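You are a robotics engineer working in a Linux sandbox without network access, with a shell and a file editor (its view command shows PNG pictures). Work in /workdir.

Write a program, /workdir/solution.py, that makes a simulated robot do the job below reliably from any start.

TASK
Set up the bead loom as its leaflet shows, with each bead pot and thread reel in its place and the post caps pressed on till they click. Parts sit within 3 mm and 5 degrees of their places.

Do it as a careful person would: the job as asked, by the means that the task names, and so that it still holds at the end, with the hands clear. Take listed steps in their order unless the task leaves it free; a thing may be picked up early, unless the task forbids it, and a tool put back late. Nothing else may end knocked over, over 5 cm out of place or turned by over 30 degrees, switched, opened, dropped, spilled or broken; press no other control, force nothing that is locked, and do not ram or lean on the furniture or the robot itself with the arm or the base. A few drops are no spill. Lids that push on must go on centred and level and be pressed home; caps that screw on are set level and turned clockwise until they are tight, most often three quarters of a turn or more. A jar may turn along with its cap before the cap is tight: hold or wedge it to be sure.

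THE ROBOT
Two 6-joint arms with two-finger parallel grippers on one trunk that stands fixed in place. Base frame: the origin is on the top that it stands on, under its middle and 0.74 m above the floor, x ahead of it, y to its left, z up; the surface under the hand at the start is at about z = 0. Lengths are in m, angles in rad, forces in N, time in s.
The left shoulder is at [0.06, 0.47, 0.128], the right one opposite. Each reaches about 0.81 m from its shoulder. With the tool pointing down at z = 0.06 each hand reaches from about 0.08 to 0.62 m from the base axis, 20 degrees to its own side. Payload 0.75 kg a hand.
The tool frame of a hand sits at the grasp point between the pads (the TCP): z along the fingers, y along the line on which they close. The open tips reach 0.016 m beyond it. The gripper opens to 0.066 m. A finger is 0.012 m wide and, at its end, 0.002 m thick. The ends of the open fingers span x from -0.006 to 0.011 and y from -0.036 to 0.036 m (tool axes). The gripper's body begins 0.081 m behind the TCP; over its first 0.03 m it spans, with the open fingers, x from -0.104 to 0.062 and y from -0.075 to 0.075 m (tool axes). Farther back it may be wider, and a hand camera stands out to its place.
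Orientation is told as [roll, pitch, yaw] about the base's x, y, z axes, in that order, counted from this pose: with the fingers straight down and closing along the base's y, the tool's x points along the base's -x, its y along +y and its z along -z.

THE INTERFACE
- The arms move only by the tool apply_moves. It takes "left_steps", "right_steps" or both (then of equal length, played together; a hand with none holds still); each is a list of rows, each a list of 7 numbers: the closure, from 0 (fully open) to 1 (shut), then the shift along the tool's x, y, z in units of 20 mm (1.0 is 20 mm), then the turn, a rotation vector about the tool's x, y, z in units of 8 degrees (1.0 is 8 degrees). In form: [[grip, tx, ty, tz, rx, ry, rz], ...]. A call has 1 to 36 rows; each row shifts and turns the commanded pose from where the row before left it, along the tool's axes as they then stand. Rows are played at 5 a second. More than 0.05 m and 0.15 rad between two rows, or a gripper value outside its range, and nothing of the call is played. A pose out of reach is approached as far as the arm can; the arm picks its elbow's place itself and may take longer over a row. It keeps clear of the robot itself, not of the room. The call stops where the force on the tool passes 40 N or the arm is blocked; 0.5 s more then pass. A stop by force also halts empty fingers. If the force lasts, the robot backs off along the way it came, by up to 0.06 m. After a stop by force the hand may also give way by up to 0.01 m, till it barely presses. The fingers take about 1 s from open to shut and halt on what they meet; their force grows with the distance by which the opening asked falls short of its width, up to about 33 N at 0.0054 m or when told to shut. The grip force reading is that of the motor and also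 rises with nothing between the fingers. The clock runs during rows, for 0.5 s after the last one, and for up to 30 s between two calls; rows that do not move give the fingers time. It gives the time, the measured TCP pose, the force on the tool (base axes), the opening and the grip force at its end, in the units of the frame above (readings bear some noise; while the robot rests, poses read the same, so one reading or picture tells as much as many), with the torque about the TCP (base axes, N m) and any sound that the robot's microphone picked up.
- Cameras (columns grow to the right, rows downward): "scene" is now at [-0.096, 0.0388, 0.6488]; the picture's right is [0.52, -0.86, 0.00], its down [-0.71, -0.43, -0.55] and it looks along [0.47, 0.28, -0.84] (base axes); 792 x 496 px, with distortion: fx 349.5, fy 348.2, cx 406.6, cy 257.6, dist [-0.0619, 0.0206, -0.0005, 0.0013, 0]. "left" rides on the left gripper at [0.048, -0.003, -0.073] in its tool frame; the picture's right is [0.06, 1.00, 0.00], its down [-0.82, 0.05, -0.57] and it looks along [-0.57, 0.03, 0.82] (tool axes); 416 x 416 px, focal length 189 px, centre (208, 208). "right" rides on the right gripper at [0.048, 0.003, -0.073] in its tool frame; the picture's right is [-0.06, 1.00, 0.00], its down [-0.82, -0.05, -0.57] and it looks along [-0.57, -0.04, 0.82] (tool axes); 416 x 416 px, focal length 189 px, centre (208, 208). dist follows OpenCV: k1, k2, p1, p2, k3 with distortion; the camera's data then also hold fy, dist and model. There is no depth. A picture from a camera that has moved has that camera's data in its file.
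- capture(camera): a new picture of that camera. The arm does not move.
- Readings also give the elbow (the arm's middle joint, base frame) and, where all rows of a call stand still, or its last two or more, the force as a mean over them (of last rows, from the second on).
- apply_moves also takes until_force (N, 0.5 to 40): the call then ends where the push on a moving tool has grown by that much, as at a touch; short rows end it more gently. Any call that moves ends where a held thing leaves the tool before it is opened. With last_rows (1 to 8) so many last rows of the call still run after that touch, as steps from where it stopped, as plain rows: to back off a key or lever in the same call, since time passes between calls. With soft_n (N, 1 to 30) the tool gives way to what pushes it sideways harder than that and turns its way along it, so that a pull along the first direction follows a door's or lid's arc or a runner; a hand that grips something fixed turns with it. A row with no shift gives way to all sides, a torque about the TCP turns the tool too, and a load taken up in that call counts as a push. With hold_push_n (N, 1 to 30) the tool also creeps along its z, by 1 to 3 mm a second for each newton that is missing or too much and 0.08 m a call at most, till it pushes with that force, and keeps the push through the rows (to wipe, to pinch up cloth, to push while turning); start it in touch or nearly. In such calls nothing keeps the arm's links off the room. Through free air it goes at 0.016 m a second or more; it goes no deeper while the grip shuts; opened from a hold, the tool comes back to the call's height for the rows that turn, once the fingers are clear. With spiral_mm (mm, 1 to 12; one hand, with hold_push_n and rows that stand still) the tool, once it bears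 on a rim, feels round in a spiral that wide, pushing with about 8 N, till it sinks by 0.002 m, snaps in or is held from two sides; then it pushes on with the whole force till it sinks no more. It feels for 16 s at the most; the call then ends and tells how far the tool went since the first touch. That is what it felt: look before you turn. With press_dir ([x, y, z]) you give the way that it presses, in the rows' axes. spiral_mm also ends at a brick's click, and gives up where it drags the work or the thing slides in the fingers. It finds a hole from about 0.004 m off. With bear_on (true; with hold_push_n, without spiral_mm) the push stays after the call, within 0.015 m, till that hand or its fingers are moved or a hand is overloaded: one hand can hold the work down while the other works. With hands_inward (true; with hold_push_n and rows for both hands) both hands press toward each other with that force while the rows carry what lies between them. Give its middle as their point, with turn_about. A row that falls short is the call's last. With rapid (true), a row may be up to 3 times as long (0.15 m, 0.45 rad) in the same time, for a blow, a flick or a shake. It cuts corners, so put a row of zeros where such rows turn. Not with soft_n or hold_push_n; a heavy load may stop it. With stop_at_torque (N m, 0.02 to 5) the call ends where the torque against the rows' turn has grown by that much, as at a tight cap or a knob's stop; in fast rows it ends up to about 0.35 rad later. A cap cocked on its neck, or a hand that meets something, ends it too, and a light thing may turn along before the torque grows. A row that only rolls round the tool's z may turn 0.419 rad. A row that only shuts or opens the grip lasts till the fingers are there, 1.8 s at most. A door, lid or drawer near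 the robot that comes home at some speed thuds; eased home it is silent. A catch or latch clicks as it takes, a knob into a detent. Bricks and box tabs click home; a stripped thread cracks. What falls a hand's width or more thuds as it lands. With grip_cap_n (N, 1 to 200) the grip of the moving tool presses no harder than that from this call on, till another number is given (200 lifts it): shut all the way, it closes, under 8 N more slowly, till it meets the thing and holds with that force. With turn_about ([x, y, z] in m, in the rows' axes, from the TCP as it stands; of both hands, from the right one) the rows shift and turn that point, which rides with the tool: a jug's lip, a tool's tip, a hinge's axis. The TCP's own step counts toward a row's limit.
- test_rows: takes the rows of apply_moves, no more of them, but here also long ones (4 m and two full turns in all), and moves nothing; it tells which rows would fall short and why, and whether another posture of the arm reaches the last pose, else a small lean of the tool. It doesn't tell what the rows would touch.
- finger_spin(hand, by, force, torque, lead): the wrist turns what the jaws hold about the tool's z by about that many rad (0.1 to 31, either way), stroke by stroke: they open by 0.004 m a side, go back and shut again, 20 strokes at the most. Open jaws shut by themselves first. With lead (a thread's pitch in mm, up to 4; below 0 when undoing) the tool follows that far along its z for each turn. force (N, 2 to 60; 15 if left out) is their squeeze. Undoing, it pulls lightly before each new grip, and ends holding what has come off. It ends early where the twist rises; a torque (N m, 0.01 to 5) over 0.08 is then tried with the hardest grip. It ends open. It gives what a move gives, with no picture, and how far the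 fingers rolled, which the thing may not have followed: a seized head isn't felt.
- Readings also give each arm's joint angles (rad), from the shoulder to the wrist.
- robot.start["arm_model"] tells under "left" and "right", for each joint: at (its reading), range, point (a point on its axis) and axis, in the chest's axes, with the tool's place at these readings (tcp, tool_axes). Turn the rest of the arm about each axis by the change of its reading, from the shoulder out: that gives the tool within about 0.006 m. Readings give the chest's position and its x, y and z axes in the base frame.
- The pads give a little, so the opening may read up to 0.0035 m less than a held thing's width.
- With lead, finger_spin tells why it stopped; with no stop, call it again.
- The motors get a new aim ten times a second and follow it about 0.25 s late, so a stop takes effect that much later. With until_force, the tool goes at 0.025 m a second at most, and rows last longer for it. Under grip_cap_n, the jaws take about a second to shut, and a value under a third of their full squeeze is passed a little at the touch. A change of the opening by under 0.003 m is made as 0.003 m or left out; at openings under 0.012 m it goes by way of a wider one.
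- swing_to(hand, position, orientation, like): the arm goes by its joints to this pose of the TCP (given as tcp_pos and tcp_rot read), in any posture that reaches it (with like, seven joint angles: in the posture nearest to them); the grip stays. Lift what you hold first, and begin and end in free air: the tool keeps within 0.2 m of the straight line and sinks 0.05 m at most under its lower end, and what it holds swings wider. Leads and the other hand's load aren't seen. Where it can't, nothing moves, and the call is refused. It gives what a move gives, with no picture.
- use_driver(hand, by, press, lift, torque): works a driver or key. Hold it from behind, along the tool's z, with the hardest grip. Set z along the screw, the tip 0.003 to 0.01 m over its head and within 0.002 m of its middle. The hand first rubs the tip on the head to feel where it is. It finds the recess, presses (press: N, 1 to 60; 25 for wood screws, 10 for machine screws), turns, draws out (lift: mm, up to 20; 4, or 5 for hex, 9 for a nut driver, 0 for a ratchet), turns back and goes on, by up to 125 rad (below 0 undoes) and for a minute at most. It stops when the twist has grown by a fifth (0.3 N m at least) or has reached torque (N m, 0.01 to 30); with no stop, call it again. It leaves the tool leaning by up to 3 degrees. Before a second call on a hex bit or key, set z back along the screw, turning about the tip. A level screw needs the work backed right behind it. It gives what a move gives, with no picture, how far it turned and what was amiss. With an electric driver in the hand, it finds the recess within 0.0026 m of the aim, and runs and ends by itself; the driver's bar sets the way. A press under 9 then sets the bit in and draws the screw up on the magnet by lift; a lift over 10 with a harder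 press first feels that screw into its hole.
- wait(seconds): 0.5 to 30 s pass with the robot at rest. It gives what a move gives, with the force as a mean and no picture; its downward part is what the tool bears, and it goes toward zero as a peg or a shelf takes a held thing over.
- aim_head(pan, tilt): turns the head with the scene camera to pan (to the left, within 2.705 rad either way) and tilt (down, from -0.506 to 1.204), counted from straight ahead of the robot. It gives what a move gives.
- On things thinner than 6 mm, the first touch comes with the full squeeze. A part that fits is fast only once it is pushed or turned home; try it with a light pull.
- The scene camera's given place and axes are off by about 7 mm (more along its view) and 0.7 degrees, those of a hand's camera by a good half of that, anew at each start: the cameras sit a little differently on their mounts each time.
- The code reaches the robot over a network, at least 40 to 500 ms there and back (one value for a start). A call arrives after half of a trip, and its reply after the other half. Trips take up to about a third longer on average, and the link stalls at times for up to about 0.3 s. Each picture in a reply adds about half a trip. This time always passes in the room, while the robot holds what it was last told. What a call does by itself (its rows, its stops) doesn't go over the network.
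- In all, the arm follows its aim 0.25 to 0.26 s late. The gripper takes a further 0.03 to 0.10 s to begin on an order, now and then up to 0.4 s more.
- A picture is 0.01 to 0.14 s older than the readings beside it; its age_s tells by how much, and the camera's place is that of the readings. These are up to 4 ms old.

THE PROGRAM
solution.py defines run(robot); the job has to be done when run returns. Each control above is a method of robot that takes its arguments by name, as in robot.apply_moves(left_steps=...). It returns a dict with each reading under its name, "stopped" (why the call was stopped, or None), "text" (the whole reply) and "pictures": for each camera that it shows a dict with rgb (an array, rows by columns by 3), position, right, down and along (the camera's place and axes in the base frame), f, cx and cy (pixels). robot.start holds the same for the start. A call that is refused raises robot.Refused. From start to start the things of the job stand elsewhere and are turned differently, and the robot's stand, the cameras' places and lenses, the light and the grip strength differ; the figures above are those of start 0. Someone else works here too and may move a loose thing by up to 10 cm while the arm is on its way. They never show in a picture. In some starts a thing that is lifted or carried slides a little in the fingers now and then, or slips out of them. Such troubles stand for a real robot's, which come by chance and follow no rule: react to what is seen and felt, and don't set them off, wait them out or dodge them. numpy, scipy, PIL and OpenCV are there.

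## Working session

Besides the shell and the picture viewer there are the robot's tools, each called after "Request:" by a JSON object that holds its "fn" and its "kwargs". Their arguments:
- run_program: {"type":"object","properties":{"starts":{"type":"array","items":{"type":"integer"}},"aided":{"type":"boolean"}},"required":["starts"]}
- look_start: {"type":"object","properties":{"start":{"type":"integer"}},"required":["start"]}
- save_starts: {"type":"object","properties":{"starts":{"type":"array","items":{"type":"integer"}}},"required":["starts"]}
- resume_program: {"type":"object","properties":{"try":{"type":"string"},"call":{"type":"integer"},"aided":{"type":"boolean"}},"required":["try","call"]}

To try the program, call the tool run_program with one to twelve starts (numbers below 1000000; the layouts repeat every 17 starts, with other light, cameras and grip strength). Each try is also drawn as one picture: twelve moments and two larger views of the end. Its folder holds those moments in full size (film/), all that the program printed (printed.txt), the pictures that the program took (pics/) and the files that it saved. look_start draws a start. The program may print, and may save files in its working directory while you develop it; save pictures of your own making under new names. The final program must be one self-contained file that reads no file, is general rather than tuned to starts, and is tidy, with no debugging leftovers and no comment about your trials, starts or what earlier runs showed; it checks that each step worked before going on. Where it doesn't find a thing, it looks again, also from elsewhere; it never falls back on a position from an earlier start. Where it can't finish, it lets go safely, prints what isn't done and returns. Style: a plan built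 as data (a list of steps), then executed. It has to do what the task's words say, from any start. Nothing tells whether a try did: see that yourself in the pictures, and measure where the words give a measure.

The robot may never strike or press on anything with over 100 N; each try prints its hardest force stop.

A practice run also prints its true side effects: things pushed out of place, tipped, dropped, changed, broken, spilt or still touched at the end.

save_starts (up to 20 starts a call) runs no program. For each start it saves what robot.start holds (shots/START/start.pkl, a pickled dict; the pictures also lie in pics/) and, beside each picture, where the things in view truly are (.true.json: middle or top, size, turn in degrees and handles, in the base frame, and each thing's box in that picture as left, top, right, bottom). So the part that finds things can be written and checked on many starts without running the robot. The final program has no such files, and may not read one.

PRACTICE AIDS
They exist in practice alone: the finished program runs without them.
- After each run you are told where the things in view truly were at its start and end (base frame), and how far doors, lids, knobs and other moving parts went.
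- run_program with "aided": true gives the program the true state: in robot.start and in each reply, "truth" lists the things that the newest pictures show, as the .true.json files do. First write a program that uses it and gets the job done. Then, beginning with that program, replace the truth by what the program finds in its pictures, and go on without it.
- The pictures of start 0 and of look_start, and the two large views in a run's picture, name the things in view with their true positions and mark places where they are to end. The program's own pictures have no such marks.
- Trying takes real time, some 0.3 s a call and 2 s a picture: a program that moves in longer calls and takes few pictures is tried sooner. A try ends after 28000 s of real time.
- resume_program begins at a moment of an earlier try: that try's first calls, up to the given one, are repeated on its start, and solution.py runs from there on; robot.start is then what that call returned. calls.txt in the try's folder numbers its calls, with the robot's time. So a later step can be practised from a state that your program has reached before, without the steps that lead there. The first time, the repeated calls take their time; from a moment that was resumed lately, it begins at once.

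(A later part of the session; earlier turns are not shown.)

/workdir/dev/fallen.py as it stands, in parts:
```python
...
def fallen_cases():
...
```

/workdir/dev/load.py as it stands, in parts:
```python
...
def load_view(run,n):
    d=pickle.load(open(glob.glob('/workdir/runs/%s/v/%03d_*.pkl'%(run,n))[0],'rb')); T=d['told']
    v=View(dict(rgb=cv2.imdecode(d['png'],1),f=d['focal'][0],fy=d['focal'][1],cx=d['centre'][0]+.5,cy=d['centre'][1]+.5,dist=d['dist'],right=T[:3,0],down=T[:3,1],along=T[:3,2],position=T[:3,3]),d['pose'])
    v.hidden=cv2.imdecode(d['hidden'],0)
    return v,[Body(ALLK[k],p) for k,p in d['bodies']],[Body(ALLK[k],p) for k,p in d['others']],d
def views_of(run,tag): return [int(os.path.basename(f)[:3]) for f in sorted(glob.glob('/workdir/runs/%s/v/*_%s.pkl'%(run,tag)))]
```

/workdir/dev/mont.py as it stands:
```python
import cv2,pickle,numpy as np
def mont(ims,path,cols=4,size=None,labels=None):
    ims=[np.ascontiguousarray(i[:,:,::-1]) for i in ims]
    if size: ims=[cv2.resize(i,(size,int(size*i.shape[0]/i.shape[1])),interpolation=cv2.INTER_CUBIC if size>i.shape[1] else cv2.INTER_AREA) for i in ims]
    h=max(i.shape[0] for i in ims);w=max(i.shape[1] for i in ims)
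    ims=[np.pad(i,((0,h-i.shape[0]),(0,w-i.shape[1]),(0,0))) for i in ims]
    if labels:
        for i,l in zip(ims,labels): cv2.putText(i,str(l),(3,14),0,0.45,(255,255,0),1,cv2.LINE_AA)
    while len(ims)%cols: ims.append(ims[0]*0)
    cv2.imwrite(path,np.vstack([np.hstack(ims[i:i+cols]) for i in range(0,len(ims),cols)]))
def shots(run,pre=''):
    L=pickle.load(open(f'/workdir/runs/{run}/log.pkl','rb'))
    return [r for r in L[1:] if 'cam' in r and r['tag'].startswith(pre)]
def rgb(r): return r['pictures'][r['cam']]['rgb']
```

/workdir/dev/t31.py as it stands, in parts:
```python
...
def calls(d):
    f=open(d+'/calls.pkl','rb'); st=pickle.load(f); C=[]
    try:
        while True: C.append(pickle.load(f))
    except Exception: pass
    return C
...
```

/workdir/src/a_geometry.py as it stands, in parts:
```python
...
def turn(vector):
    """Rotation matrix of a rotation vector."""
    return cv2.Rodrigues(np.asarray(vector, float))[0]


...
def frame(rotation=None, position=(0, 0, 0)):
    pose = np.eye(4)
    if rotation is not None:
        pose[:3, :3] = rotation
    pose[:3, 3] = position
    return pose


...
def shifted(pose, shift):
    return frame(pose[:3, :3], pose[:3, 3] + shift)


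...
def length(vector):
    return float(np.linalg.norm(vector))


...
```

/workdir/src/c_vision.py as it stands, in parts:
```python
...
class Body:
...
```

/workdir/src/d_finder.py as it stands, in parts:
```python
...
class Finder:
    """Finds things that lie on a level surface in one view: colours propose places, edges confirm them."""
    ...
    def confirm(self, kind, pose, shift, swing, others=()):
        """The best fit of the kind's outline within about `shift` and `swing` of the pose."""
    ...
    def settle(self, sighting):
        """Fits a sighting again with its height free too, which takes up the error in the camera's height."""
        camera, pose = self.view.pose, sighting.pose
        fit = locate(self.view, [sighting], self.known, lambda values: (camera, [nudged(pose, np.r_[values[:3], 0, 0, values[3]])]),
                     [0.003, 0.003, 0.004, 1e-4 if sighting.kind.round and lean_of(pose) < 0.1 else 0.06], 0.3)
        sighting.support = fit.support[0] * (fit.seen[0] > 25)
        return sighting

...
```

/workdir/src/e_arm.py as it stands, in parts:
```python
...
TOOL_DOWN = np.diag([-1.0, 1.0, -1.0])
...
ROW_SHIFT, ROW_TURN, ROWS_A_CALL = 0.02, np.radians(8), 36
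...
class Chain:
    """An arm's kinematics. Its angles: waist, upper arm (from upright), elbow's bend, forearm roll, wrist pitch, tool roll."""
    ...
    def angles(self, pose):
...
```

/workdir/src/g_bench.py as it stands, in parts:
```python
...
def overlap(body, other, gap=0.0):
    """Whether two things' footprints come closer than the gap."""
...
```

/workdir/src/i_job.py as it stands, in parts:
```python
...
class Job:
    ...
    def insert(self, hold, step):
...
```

View /workdir/runs/021_start48/film.png

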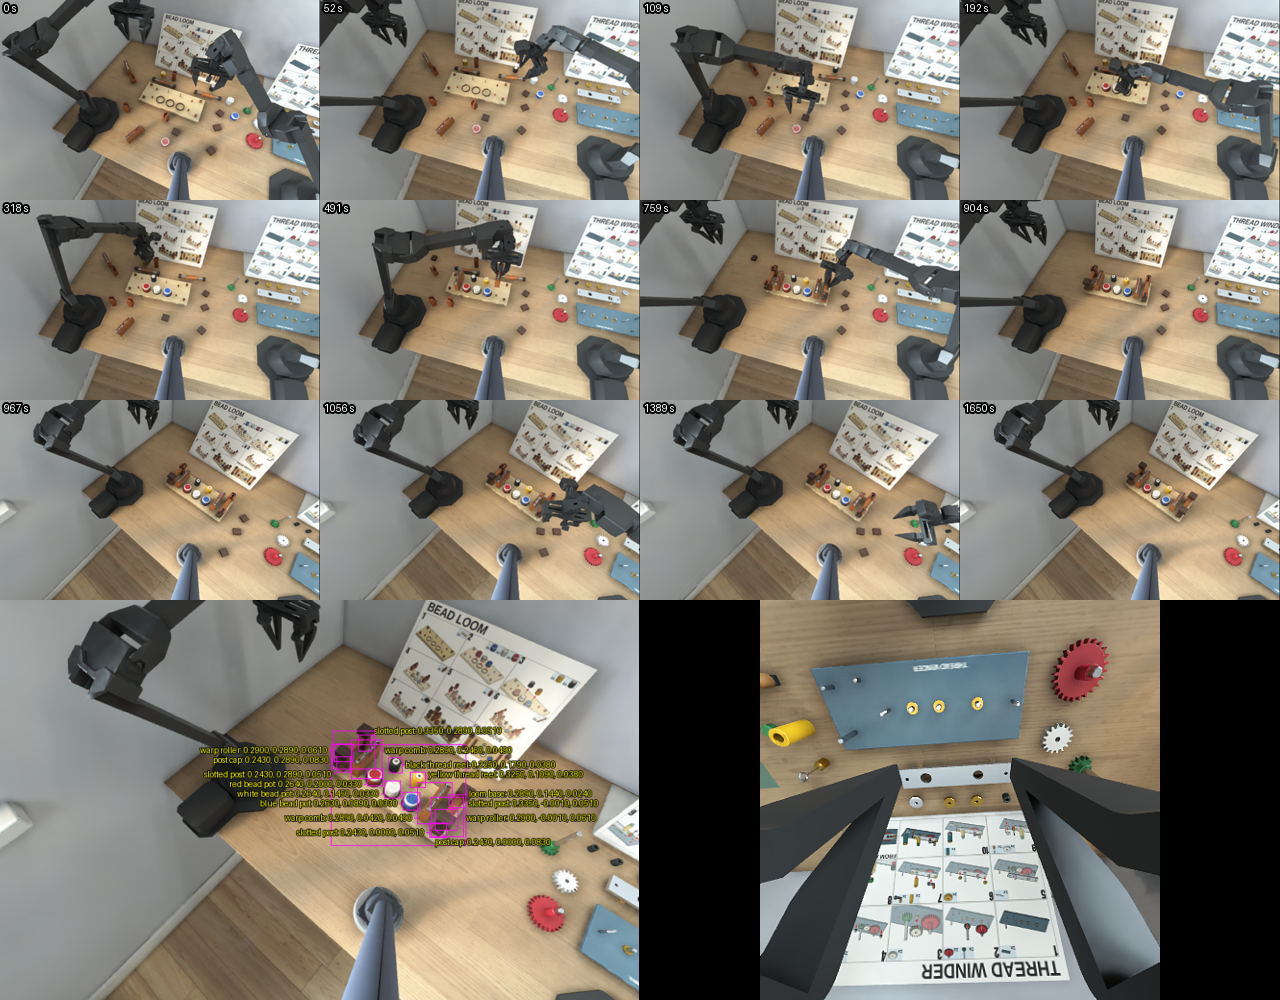

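```bash
cd /workdir && cat > dev/t34.py <<'E'
import sys; sys.path.insert(0,'dev')
from load import *
import pickle
f=open('/workdir/runs/021_start48/calls.pkl','rb'); s=pickle.load(f)
C=[pickle.load(f) for i in range(8)]
n,k,r,a=C[3]; prev=C[2][2]
P=frame(Rotation.from_euler('xyz',prev['right_tcp_rot']).as_matrix()@TOOL_DOWN,prev['right_tcp_pos'])
ch=Chain(s,'right')
print(len(k['right_steps']),ch.angles(P).round(2), s['right_joint angles'])
for row in k['right_steps']:
    P=P@frame(turn(np.array(row[4:])*ROW_TURN),np.array(row[1:4])*ROW_SHIFT); print(P[:3,3].round(3),ch.angles(P).round(2))
print(r['text'])
E
python3 dev/t34.py; head -8 runs/021_start48/calls.txt
```

```text
22 [ 1.13  1.06  0.08 -0.    2.04  1.12] [1.124, 0.904, 0.0, 0.176, 0.0, 2.086, 1.121]
[ 0.31 -0.01  0.24] [ 1.07  0.96  0.15 -0.    2.02  1.07]
[ 0.33 -0.03  0.25] [ 1.02  0.9   0.22 -0.    2.01  1.02]
[ 0.34 -0.06  0.26] [ 0.97  0.84  0.29 -0.    2.    0.97]
[ 0.36 -0.08  0.27] [ 0.92  0.78  0.36 -0.    1.98  0.92]
[ 0.37 -0.1   0.28] [ 0.87  0.72  0.44 -0.    1.97  0.87]
[ 0.38 -0.13  0.29] [ 0.82  0.66  0.51 -0.    1.96  0.82]
[ 0.39 -0.15  0.29] [ 0.77  0.6   0.59 -0.    1.94  0.77]
[ 0.39 -0.18  0.3 ] [ 0.72  0.54  0.66 -0.    1.93  0.72]
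[ 0.4  -0.21  0.3 ] [ 0.67  0.48  0.74 -0.    1.91  0.67]
[ 0.4  -0.23  0.31] [ 0.62  0.42  0.81 -0.    1.9   0.61]
[ 0.39 -0.26  0.31] [ 0.57  0.36  0.88 -0.01  1.88  0.56]
[ 0.39 -0.28  0.31] [ 0.52  0.3   0.96 -0.01  1.87  0.51]
[ 0.38 -0.31  0.31] [ 0.46  0.24  1.03 -0.01  1.86  0.46]
[ 0.38 -0.33  0.31] [ 0.41  0.18  1.11 -0.01  1.84  0.41]
[ 0.37 -0.35  0.31] [ 0.36  0.12  1.18 -0.01  1.83  0.36]
[ 0.36 -0.38  0.31] [ 0.31  0.06  1.26 -0.01  1.81  0.31]
[ 0.34 -0.4   0.31] [ 0.26 -0.01  1.33 -0.01  1.8   0.26]
[ 0.33 -0.41  0.3 ] [ 0.21 -0.07  1.41 -0.01  1.78  0.21]
[ 0.32 -0.43  0.3 ] [ 0.16 -0.13  1.48 -0.01  1.77  0.16]
[ 0.3  -0.44  0.29] [ 0.11 -0.19  1.55 -0.01  1.76  0.11]
[ 0.28 -0.46  0.28] [ 0.06 -0.25  1.63 -0.01  1.74  0.06]
[ 0.27 -0.47  0.27] [ 0.01 -0.31  1.7  -0.01  1.73  0.01]
clock: 10.3
left_tcp_pos: [0.2681, 0.4696, 0.2699]
left_tcp_rot: [-0.004, 0.0, 0.0]
left_contact_force: [0.4, -0.7, -0.1]
left_torque: [0.08, -0.03, 0.03]
left_width: 0.066
left_grip_force: 0.0
left_joint angles: [-0.002, -0.487, 0.0, 1.895, 0.003, 1.735, -0.002]
left_elbow: [-0.0279, 0.4701, 0.4209]
right_tcp_pos: [0.3855, -0.0695, 0.2223]
right_tcp_rot: [-0.054, 0.043, -0.005]
right_contact_force: [4.1, 5.2, 2.7]
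right_torque: [1.14, -0.93, 0.0]
right_width: 0.066
right_grip_force: 0.0
right_joint angles: [0.888, 0.876, 0.0, 0.18, 0.0, 2.155, 0.89]
right_elbow: [0.23, -0.2621, 0.2741]
right joints allow a turn about the tool's z of: [2.094, -3.84]
chest position: [0.0003, 0.0001, 0.128]
chest axes: [[1.0, 0.0, 0.0], [0.0, 1.0, 0.0], [0.0, 0.0, 1.0]]
head pan, tilt: [0.41, 1.018]
stops so far: 1, the hardest at 40 N
stopped in row 22 (right hand): the force on the tool passed its limit at 40 N (the readings are from after the stop); the commanded pose is now the measured one
1 1.1 s swing_to
2 3.7 s apply_moves
3 4.7 s swing_to
4 10.3 s apply_moves
5 11.2 s apply_moves
6 12.3 s swing_to
7 17.1 s apply_moves
8 18.5 s aim_head
```

```bash
cd /workdir && grep -B3 -A1 SETBACK runs/021_start49/log.txt | cut -c1-200; grep -B3 SETBACK runs/021_start42/log.txt | cut -c1-200;  grep -B2 "post is not" runs/021_start43/log.txt | cut -c1-200; sed -n 352,368p runs/021_start43/log.txt | grep survey | cut -c1-100; cat dev/vm.py | head -20
```

```text
  48 c22 == red pot at -56, -26 mm   final right from [357.0 -158.0 14.0] axis y spot 0 lean -36 roll 0.00 cost 1.6 3.1 0.0 cpu 13
  58 c24 009_spot merit 0.60 support 0.65 moved [-4.8 5.1 -0.7 | 0.0 0.0 0.0] red pot err [-8.8 4.0 -0.7] 0.0
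  61 c27 010_spot merit 0.44 support 0.50 moved [1.3 -1.6 -0.9 | 0.0 0.0 0.0] red pot err [-7.4 2.5 -1.6] 0.0
  61 c27 SETBACK the red pot is not where it was
  69 c30 wall 0.648
--
  69 c30 == red pot at -56, -26 mm   final right from [357.2 -158.0 14.0] axis y spot 0 lean -36 roll 0.00 cost 1.7 3.1 0.0 cpu 18
  77 c32 012_spot merit 0.55 support 0.60 moved [-9.6 -6.9 -0.6 | 0.0 0.0 0.0] red pot err [-13.4 -7.9 -0.6] 0.0
  80 c35 013_spot merit 0.43 support 0.47 moved [3.2 -1.3 -0.9 | 0.0 0.0 0.0] red pot err [-10.2 -9.1 -1.4] 0.0
  80 c35 SETBACK the red pot is not where it was
  87 c38 wall 0.648
--
  87 c38 == red pot at -56, -26 mm   final right from [357.3 -157.9 14.0] axis y spot 0 lean -36 roll 0.00 cost 2.3 3.1 0.0 cpu 24
  97 c40 015_spot merit 0.57 support 0.60 moved [-9.4 -1.1 -0.6 | 0.0 0.0 0.0] red pot err [-13.1 -2.1 -0.6] 0.0
 100 c43 016_spot merit 0.42 support 0.46 moved [3.6 1.3 -1.4 | 0.0 0.0 0.0] red pot err [-9.5 -0.8 -2.0] 0.0
 100 c43 SETBACK the red pot is not where it was
 107 c46 wall 0.648
--
 539 c295 077_check post at 145, -46 mm support 0.92 off [0.0 0.2 0.3 | 0.1 -0.1 -0.0] post err [0.9 0.4 0.3] 0.3
 539 c295 == post at 145, 46 mm   RELAY to [440.0 450.0 32.0] left from [63.5 315.8 32.0] axis x spot 0 lean -36 roll 0.00 cost 3.3 1.3 2.8 cpu 82
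 558 c298 078_spot merit 0.33 support 0.77 moved [3.4 2.4 0.4 | 0.0 0.0 -0.5] post err [-3.2 0.3 0.4] 0.8
 558 c298 SETBACK the post is not where it was
 570 c302 079_survey missing [] leaflets 2 merits cap:0.88 cap:0.86 roller:0.72 post:0.81 cpu 84
 121 c54 018_spot merit 0.80 support 0.83 moved [61.8 -53.8 -0.2 | 0.0 0.0 -0.0] white pot err [1.8 0.2 0.8] 0.0
 124 c55 == white pot at 0, -26 mm   final right from [454.8 -217.8 14.8] axis y spot 0 lean -24 roll 0.00 cost 1.1 2.4 0.0 cpu 16
 128 c57 019_loom not seen while spotting loom err [2.7 1.1 0.0] -0.6
 128 c57 SETBACK the loom is not where it was
 459 c243 == post at 145, -46 mm   final left from [72.8 161.1 32.0] axis y spot 0 lean -36 roll 0.00 cost 2.4 3.2 0.0 cpu 31
 472 c246 065_spot merit 0.32 support 0.85 moved [-0.7 1.7 0.9 | 0.0 0.0 -0.1] post err [-1.0 2.9 0.9] -1.0
 472 c246 SETBACK the post is not where it was
 777 c400 100_survey missing ['roller'] leaflets 2 merits cap:0.92 cap:0.92 cap:0.91 cap:0.87 cpu 52
 781 c402 101_survey missing ['roller'] leaflets 2 merits cap:0.92 cap:0.92 cap:0.91 cap:0.87 cpu 53
 785 c404 102_survey missing ['roller'] leaflets 2 merits cap:0.92 cap:0.92 cap:0.91 cap:0.87 cpu 53
 789 c406 103_survey missing ['roller'] leaflets 2 merits cap:0.92 cap:0.92 cap:0.91 cap:0.87 cpu 54
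 795 c409 104_survey missing ['roller'] leaflets 2 merits cap:0.92 cap:0.92 cap:0.91 cap:0.87 cpu 54
 799 c411 105_survey missing ['roller'] leaflets 2 merits cap:0.92 cap:0.92 cap:0.91 cap:0.87 cpu 55
 809 c415 106_survey missing ['roller'] leaflets 2 merits cap:0.92 cap:0.92 cap:0.89 cap:0.83 cpu 56
 812 c417 107_survey missing ['roller'] leaflets 2 merits cap:0.92 cap:0.92 cap:0.89 cap:0.83 cpu 57
import sys,glob,cv2,numpy as np
sys.path.insert(0,'/workdir/dev')
from mont import mont
# usage: vm.py cols size run:n,n run:n ...
ims=[];lab=[]
for a in sys.argv[3:]:
    run,ns=a.split(':')
    for n in ns.split(','):
        f=glob.glob('/workdir/runs/%s/v/%03d_*.jpg'%(run,int(n)))[0]; ims.append(cv2.imread(f)[:,:,::-1]); lab.append(run+' '+n)
mont(ims,'/workdir/tmp/a.png',int(sys.argv[1]),int(sys.argv[2]) or None,lab)
```

```bash
cd /workdir && python3 dev/vm.py 4 400 021_start49:9,10,13,78 021_start48:108,126,135 021_start43:65,94,96,101,102 021_start42:19 021_start43:100,103,104
```

```text
(no output)
```

View /workdir/tmp/a.png

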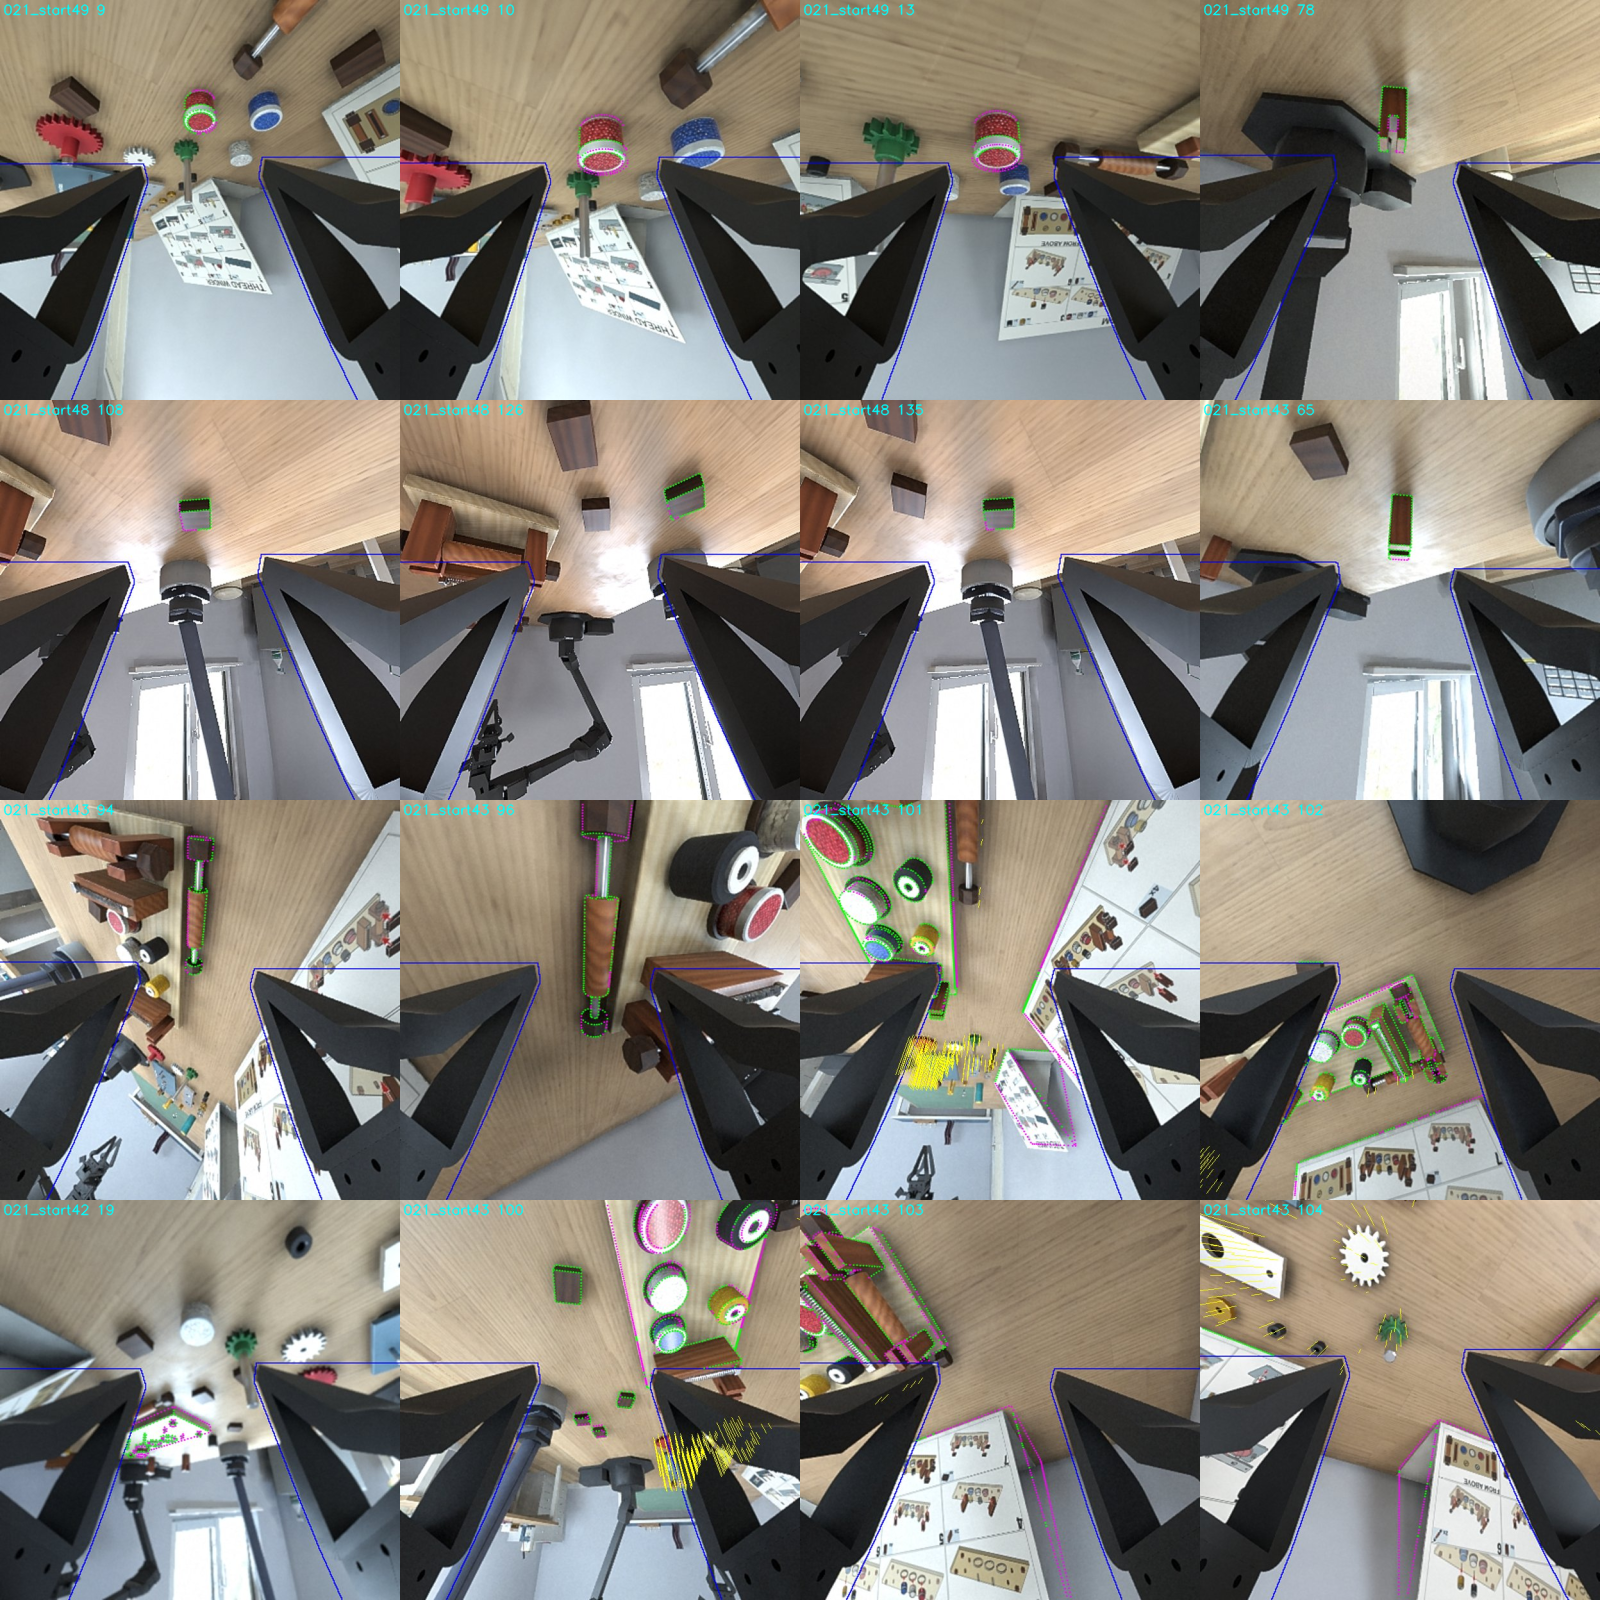

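```bash
cd /workdir && python3 dev/vm.py 2 0 021_start48:120 021_start43:97 && cat dev/t33.py && cat dev/load.py | sed -n 1,200p | grep -n "def " 
```

```text
# effect of shape changes on saved spot views
import sys; sys.path.insert(0,'dev')
from load import *
import collections
R=collections.defaultdict(list)
for run in sorted(glob.glob('runs/019*')):
    run=run[5:]
    for n in views_of(run,'spot'):
        v,b,o,d=load_view(run,n); k=b[0].kind
        if k.shape not in('pot','cap','post'): continue
        f=Finder(v,o); s=f.settle(f.confirm(k,b[0].pose,0.005,0 if k.round else 0.2)); R[k.name].append((s.support,s.colour,*(1000*(s.at-b[0].at))))
for k,r in R.items(): r=np.array(r); print(k,len(r),r.mean(0),r.min(0)[:2],r.std(0)[2:])
7:def draw(view,bodies,others=(),zoom=2,crop=None,match=2):
17:def truth_pose(t): return upright(*t['centre'][:2],t['foot_top_z'][0],np.radians(t['yaw']))
18:def truth_kind(n):
22:def truth_body(t):
25:def start_of(s): return pickle.load(open(f'/workdir/shots/{s}/start.pkl','rb'))
26:def truth_of(s):
32:def load_view(run,n):
37:def views_of(run,tag): return [int(os.path.basename(f)[:3]) for f in sorted(glob.glob('/workdir/runs/%s/v/*_%s.pkl'%(run,tag)))]
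```

View /workdir/tmp/a.png

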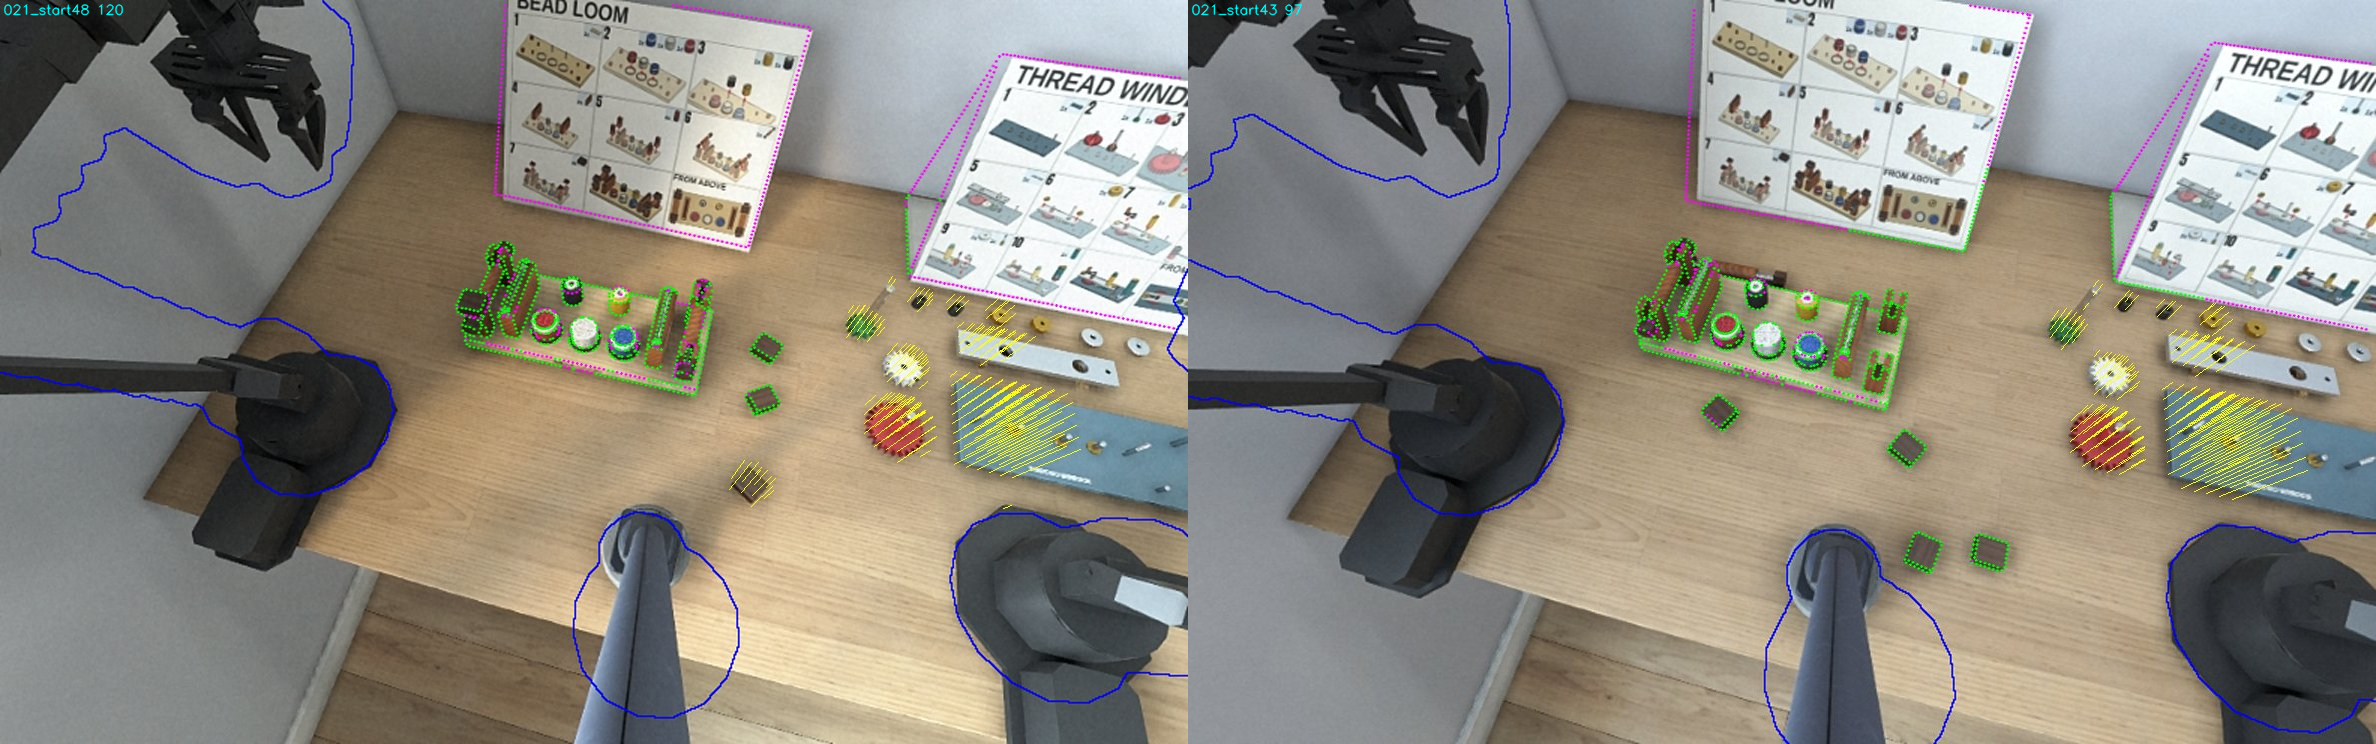

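```bash
cd /workdir && cat > dev/t35.py <<'E'
# true vs false sightings in spot views
import sys; sys.path.insert(0,'dev')
from load import *
import collections
rng=np.random.default_rng(0); P=[];N=[]
for run in sorted(glob.glob('runs/021*')+glob.glob('runs/019*')):
    run=run[5:]
    for n in views_of(run,'spot'):
        v,b,o,d=load_view(run,n); k=b[0].kind
        f=Finder(v,o); sw=0 if k.round else min(1.5*0.014/length(k.half),0.8)
        s=f.settle(f.confirm(k,shifted(b[0].pose,np.r_[rng.normal(0,0.003,2),0]),0.014,sw)); P.append((s.support,s.colour,run,n,k.name))
        a=rng.uniform(0,6.3); r=rng.uniform(0.02,0.09); pose=shifted(b[0].pose,r*np.r_[np.cos(a),np.sin(a),0])
        if any(overlap(Body(k,pose),t) for t in o): continue
        s=f.settle(f.confirm(k,pose,0.014,sw))
        if length(s.at-b[0].at)>0.006: N.append((s.support,s.colour,run,n,k.name,round(1000*length(s.at-b[0].at))))
pickle.dump((P,N),open('tmp/pn.pkl','wb'))
print(len(P),len(N))
print('weakest true'); [print('  %.2f %.2f'%p[:2],*p[2:]) for p in sorted(P,key=lambda p:p[0]*p[1]**0.3)[:28]]
print('strongest false'); [print('  %.2f %.2f'%p[:2],*p[2:]) for p in sorted(N,key=lambda p:-p[0]*p[1]**0.3)[:28]]
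E
time python3 dev/t35.py
```

```text
671 544
weakest true
  0.16 0.02 021_start43 209 roller
  0.17 0.09 019_start41 85 roller
  0.22 0.12 021_start43 206 roller
  0.34 0.05 021_start48 119 cap
  0.67 0.18 021_start48 114 cap
  0.74 0.16 021_start48 110 cap
  0.77 0.16 021_start49 78 post
  0.74 0.19 021_start48 108 cap
  0.75 0.18 021_start48 112 cap
  0.59 0.42 021_start42 52 comb
  0.54 0.57 019_start40 23 blue pot
  0.51 0.79 021_start49 13 red pot
  0.84 0.15 021_start43 65 post
  0.63 0.40 021_start42 51 comb
  0.80 0.19 021_start48 135 cap
  0.79 0.21 021_start42 64 post
  0.77 0.23 021_start48 189 cap
  0.53 0.79 021_start49 10 red pot
  0.84 0.18 019_start37 112 post
  0.74 0.28 021_start42 63 post
  0.58 0.63 021_start43 96 roller
  0.68 0.38 021_start49 55 comb
  0.55 0.81 019_start34 127 cap
  0.90 0.16 019_start37 111 post
  0.78 0.27 019_start40 41 comb
  0.56 0.82 021_start43 94 roller
  0.67 0.49 021_start42 45 comb
  0.67 0.50 021_start42 46 comb
strongest false
  0.88 0.60 019_start38 71 post 6
  0.81 0.72 019_start41 72 post 6
  0.60 0.56 019_start36 42 comb 12
  0.61 0.52 019_start36 93 cap 32
  0.58 0.64 019_start39 16 white pot 11
  0.63 0.44 021_start49 36 black reel 9
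  0.55 0.66 019_start38 60 post 14
  0.58 0.43 021_start45 39 comb 8
  0.61 0.29 019_start38 47 comb 11
  0.51 0.46 021_start48 43 comb 10
  0.51 0.47 021_start44 46 comb 15
  0.56 0.29 019_start36 18 white pot 90
  0.56 0.25 021_start48 164 cap 98
  0.49 0.37 019_start34 45 comb 18
  0.54 0.27 019_start34 50 comb 18
  0.45 0.42 019_start34 51 comb 34
  0.43 0.47 021_start46 42 comb 14
  0.41 0.41 019_start35 69 post 17
  0.39 0.46 021_start49 101 cap 14
  0.44 0.28 021_start43 39 comb 27
  0.59 0.10 019_start40 47 comb 6
  0.38 0.40 021_start47 79 roller 18
  0.30 0.83 021_start46 18 white pot 90
  0.38 0.38 021_start48 52 comb 27
  0.41 0.28 021_start48 53 comb 30
  0.33 0.52 021_start43 142 cap 13
  0.38 0.32 021_start46 78 roller 15
  0.35 0.41 021_start46 91 cap 12
real	1m17.939s
user	1m55.852s
sys	0m1.777s
```

```bash
cd /workdir && cat dev/fallen.py dev/t32.py; cat dev/x_drop.py | head -70; python3 - <<'E'
import sys; sys.path.insert(0,'dev')
from load import *
from fallen import *
for i,c in enumerate(fallen_cases()): print(i,c['run'][-2:],c['kind'],np.round(c['at'],3),c['tilt'],c['yaw'],c.get('fhead'),c.get('fhand'),c.get('fnear'))
E
```

```text
import glob,re
def fallen_cases():
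    out=[]
    for d in sorted(glob.glob('/workdir/runs/020*')):
        cur=None
        for l in open(d+'/log.txt'):
            m=re.search(r'FELL (.*?) from \[(.*?)\] to \[(.*?)\] tilt (\d+) yaw (\S+)',l)
            if m: cur=dict(run=d.split('/')[-1],kind=m[1],start=[float(x)/1000 for x in m[2].split()],at=[float(x) for x in m[3].split(',')],tilt=int(m[4]),yaw=float(m[5])); out.append(cur)
            m=re.search(r' (\d\d\d)_(fhead|fhand|fnear)',l)
            if m: cur[m[2]]=int(m[1])
    return out
import sys; sys.path.insert(0,'dev')
from load import *; from fallen import *
T=[]
for n,c in enumerate(fallen_cases()):
    k=c.get('fnear') or c.get('fhand')
    if not k: print('noview',c); continue
    v,d=load_view(c['run'],k)[:2] if isinstance(load_view(c['run'],k),tuple) else (None,None)
    p=v.project(np.array(c['at'])); im=cv2.getRectSubPix(v.rgb,(110,110),tuple(map(float,p))); im=cv2.resize(im,(200,200),interpolation=cv2.INTER_CUBIC)
    cv2.putText(im,'%d %s %d'%(n,c['kind'],c['tilt']),(2,12),0,0.45,(255,255,0),1); T.append(im)
while len(T)%8: T.append(T[0]*0)
cv2.imwrite('tmp/a.png',np.vstack([np.hstack(T[i:i+8]) for i in range(0,len(T),8)])[:,:,::-1])
def run(robot):
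    start=int(os.getcwd().split('start')[-1]); rng=np.random.default_rng(start)
    robot=Logged(robot); job=Job(robot,PLAN); watch(job); b=job.bench
    try:
        for arm in b.arms: arm.learn_mount(robot.start["pictures"][arm.side])
        job.prepare()
        truth=robot.start['truth']
        parts=[p for p in b.loose if any(length(p.at-np.array(t['centre']))<0.02 for t in truth)]
        rng.shuffle(parts); parts.sort(key=lambda p:p.kind.shape!='cap'); n=0
        for part in parts:
            if n>=9: break
            try:
                step=rng.choice([s for s in PLAN if s.kind is part.kind])
                hold=cheapest(job.planner.holds(part.kind,part.pose,b.obstacles(part),True))
                if hold.cost>8: continue
                job.pick(part,hold)
                if not b.load: continue
                arm=hold.arm; g=b.goal(step)[:3,3]; p=arm.target; u=rng.uniform(0.1,1)
                while True:
                    goal=shifted(p,u*np.r_[g[:2]-p[:2,3],0])
                    if arm.margin(goal)>0.02 or u<0.05: break
                    u*=0.8
                path=clear_path(arm,goal,b.obstacles(),b.load); aims=[]
                arm.follow(*((q,0.045) for q in path[:-2]),may_stop=True)
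                arm.set_opening(arm.width+0.004); arm.follow(*((q,0.045) for q in path[-2:]),may_stop=True); arm.grip(WIDEST)
                b.load=None; n+=1; r=robot.wait(seconds=2); at=arm.pose[:3,3]
                before=[t for t in _LOG['prev']] if 'prev' in _LOG else truth
                job.park(arm)
                view=b.head_view(HEAD_VIEWS[0]); T=_LOG['truth']; _LOG['prev']=T
                C=[t for t in T if part.kind.shape in t['name'] and ('cap' in t['name'])==(part.kind.shape=='cap') and min(length(np.array(t['centre'])-o['centre']) for o in before)>0.004]
                if not C: log('LOST',part.kind.name); continue
                t=min(C,key=lambda t:length(np.array(t['centre'])[:2]-at[:2])); c=np.array(t['centre'])
                log('FELL',part.kind.name,'from',mm(at),'to',t['centre'],'tilt',t['tilt'],'yaw',t['yaw'],t['foot_top_z'],'loom',mm(carry(inverse(b.calibration.loom_pose()),c)))
                log_view('fhead',view,b.assembly(),b.loose,'%s %s'%(part.kind.name,t['centre']))
                b.clutter.append(Block(frame(None,c),(0.02,0.02,0.02)))
                for a,pose in job.views_of(c,[0.15],1):
                    job.travel(a,pose); v,tool=a.look(); log_view('fhand',v,b.assembly(),b.loose,'%s %s'%(part.kind.name,t['centre']))
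                    pose=shifted(pose,0.05*unit(c-pose[:3,3]))
                    if a.margin(pose)>0 and b.obstacles().crowding(pose,WIDEST)<1:
                        a.follow((pose,0.015)); v,tool=a.look(); log_view('fnear',v,b.assembly(),b.loose,'%s %s'%(part.kind.name,t['centre']))
                        a.follow((shifted(pose,0.05*UP),0.02))
            except Setback as e:
                log('SETBACK',e); job.withdraw()
                if b.load: job.active.grip(WIDEST); b.load=None
    except Exception: log_crash()
    log_end()
0 42 cap [ 0.46 -0.08  0.01] 0 -102.0 11 12 13
1 42 cap [0.06 0.01 0.01] 0 -98.0 16 17 18
2 42 post [0.24 0.08 0.04] 90 38.0 21 22 23
3 42 post [0.37 0.31 0.01] 90 -31.0 26 27 28
4 42 post [0.15 0.21 0.03] 0 -170.0 31 32 33
5 42 white pot [ 0.43 -0.21  0.01] 180 -147.0 36 37 38
6 42 red pot [ 0.2  -0.11  0.01] 180 86.0 41 42 43
7 42 black reel [0.17 0.04 0.02] 0 2.0 47 48 49
8 42 post [0.45 0.35 0.03] 0 87.0 52 53 54
9 43 cap [0.15 0.01 0.01] 180 164.0 11 12 13
10 43 cap [0.12 0.34 0.01] 180 -23.0 16 None None
11 43 post [0.12 0.12 0.03] 0 -41.0 19 20 21
12 43 comb [0.35 0.2  0.04] 98 96.0 24 25 26
13 43 post [0.28 0.39 0.01] 90 -41.0 29 30 31
14 43 post [0.18 0.16 0.01] 90 -82.0 34 35 36
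15 43 black reel [0.46 0.15 0.02] 0 -22.0 39 40 41
16 43 roller [0.35 0.13 0.04] 87 -48.0 44 45 46
17 43 post [0.29 0.34 0.03] 0 89.0 49 50 51
18 44 cap [0.35 0.01 0.01] 0 2.0 11 12 13
19 44 white pot [ 0.39 -0.01  0.02] 90 87.0 17 18 19
20 44 post [0.36 0.07 0.01] 90 179.0 22 23 24
21 44 red pot [ 0.47 -0.02  0.02] 90 -174.0 27 28 29
22 44 yellow reel [0.14 0.23 0.02] 180 156.0 32 33 34
23 44 black reel [ 0.42 -0.09  0.01] 90 -133.0 37 38 39
24 44 comb [0.31 0.12 0.05] 9 94.0 42 43 44
25 44 post [0.43 0.38 0.01] 90 -7.0 47 48 49
26 44 comb [0.41 0.45 0.01] 90 -96.0 52 53 54
27 45 cap [ 0.17 -0.06  0.01] 0 77.0 11 12 13
28 45 cap [0.48 0.05 0.01] 180 144.0 16 17 18
29 45 comb [0.16 0.1  0.01] 90 45.0 24 25 26
30 45 post [0.36 0.22 0.01] 90 176.0 29 30 31
31 45 comb [0.38 0.23 0.05] 0 84.0 34 35 36
32 45 post [0.28 0.35 0.01] 90 176.0 39 40 41
33 45 white pot [0.28 0.01 0.04] 90 169.0 46 47 48
34 45 post [0.25 0.45 0.03] 0 111.0 53 54 55
35 45 yellow reel [0.4  0.1  0.02] 0 175.0 58 59 60
36 46 cap [ 0.18 -0.06  0.01] 180 -45.0 11 12 13
37 46 cap [ 0.18 -0.05  0.02] 0 -70.0 16 17 18
38 46 post [0.42 0.55 0.01] 90 -95.0 21 22 23
39 46 comb [0.29 0.2  0.05] 49 -1.0 26 27 28
40 46 blue pot [ 0.28 -0.12  0.01] 0 -74.0 31 32 33
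41 46 post [0.31 0.38 0.03] 0 71.0 36 37 38
42 46 comb [0.53 0.43 0.01] 90 116.0 41 42 43
43 46 post [0.17 0.34 0.03] 0 86.0 46 47 48
44 46 red pot [ 0.62 -0.21  0.01] 180 -133.0 51 52 53
```

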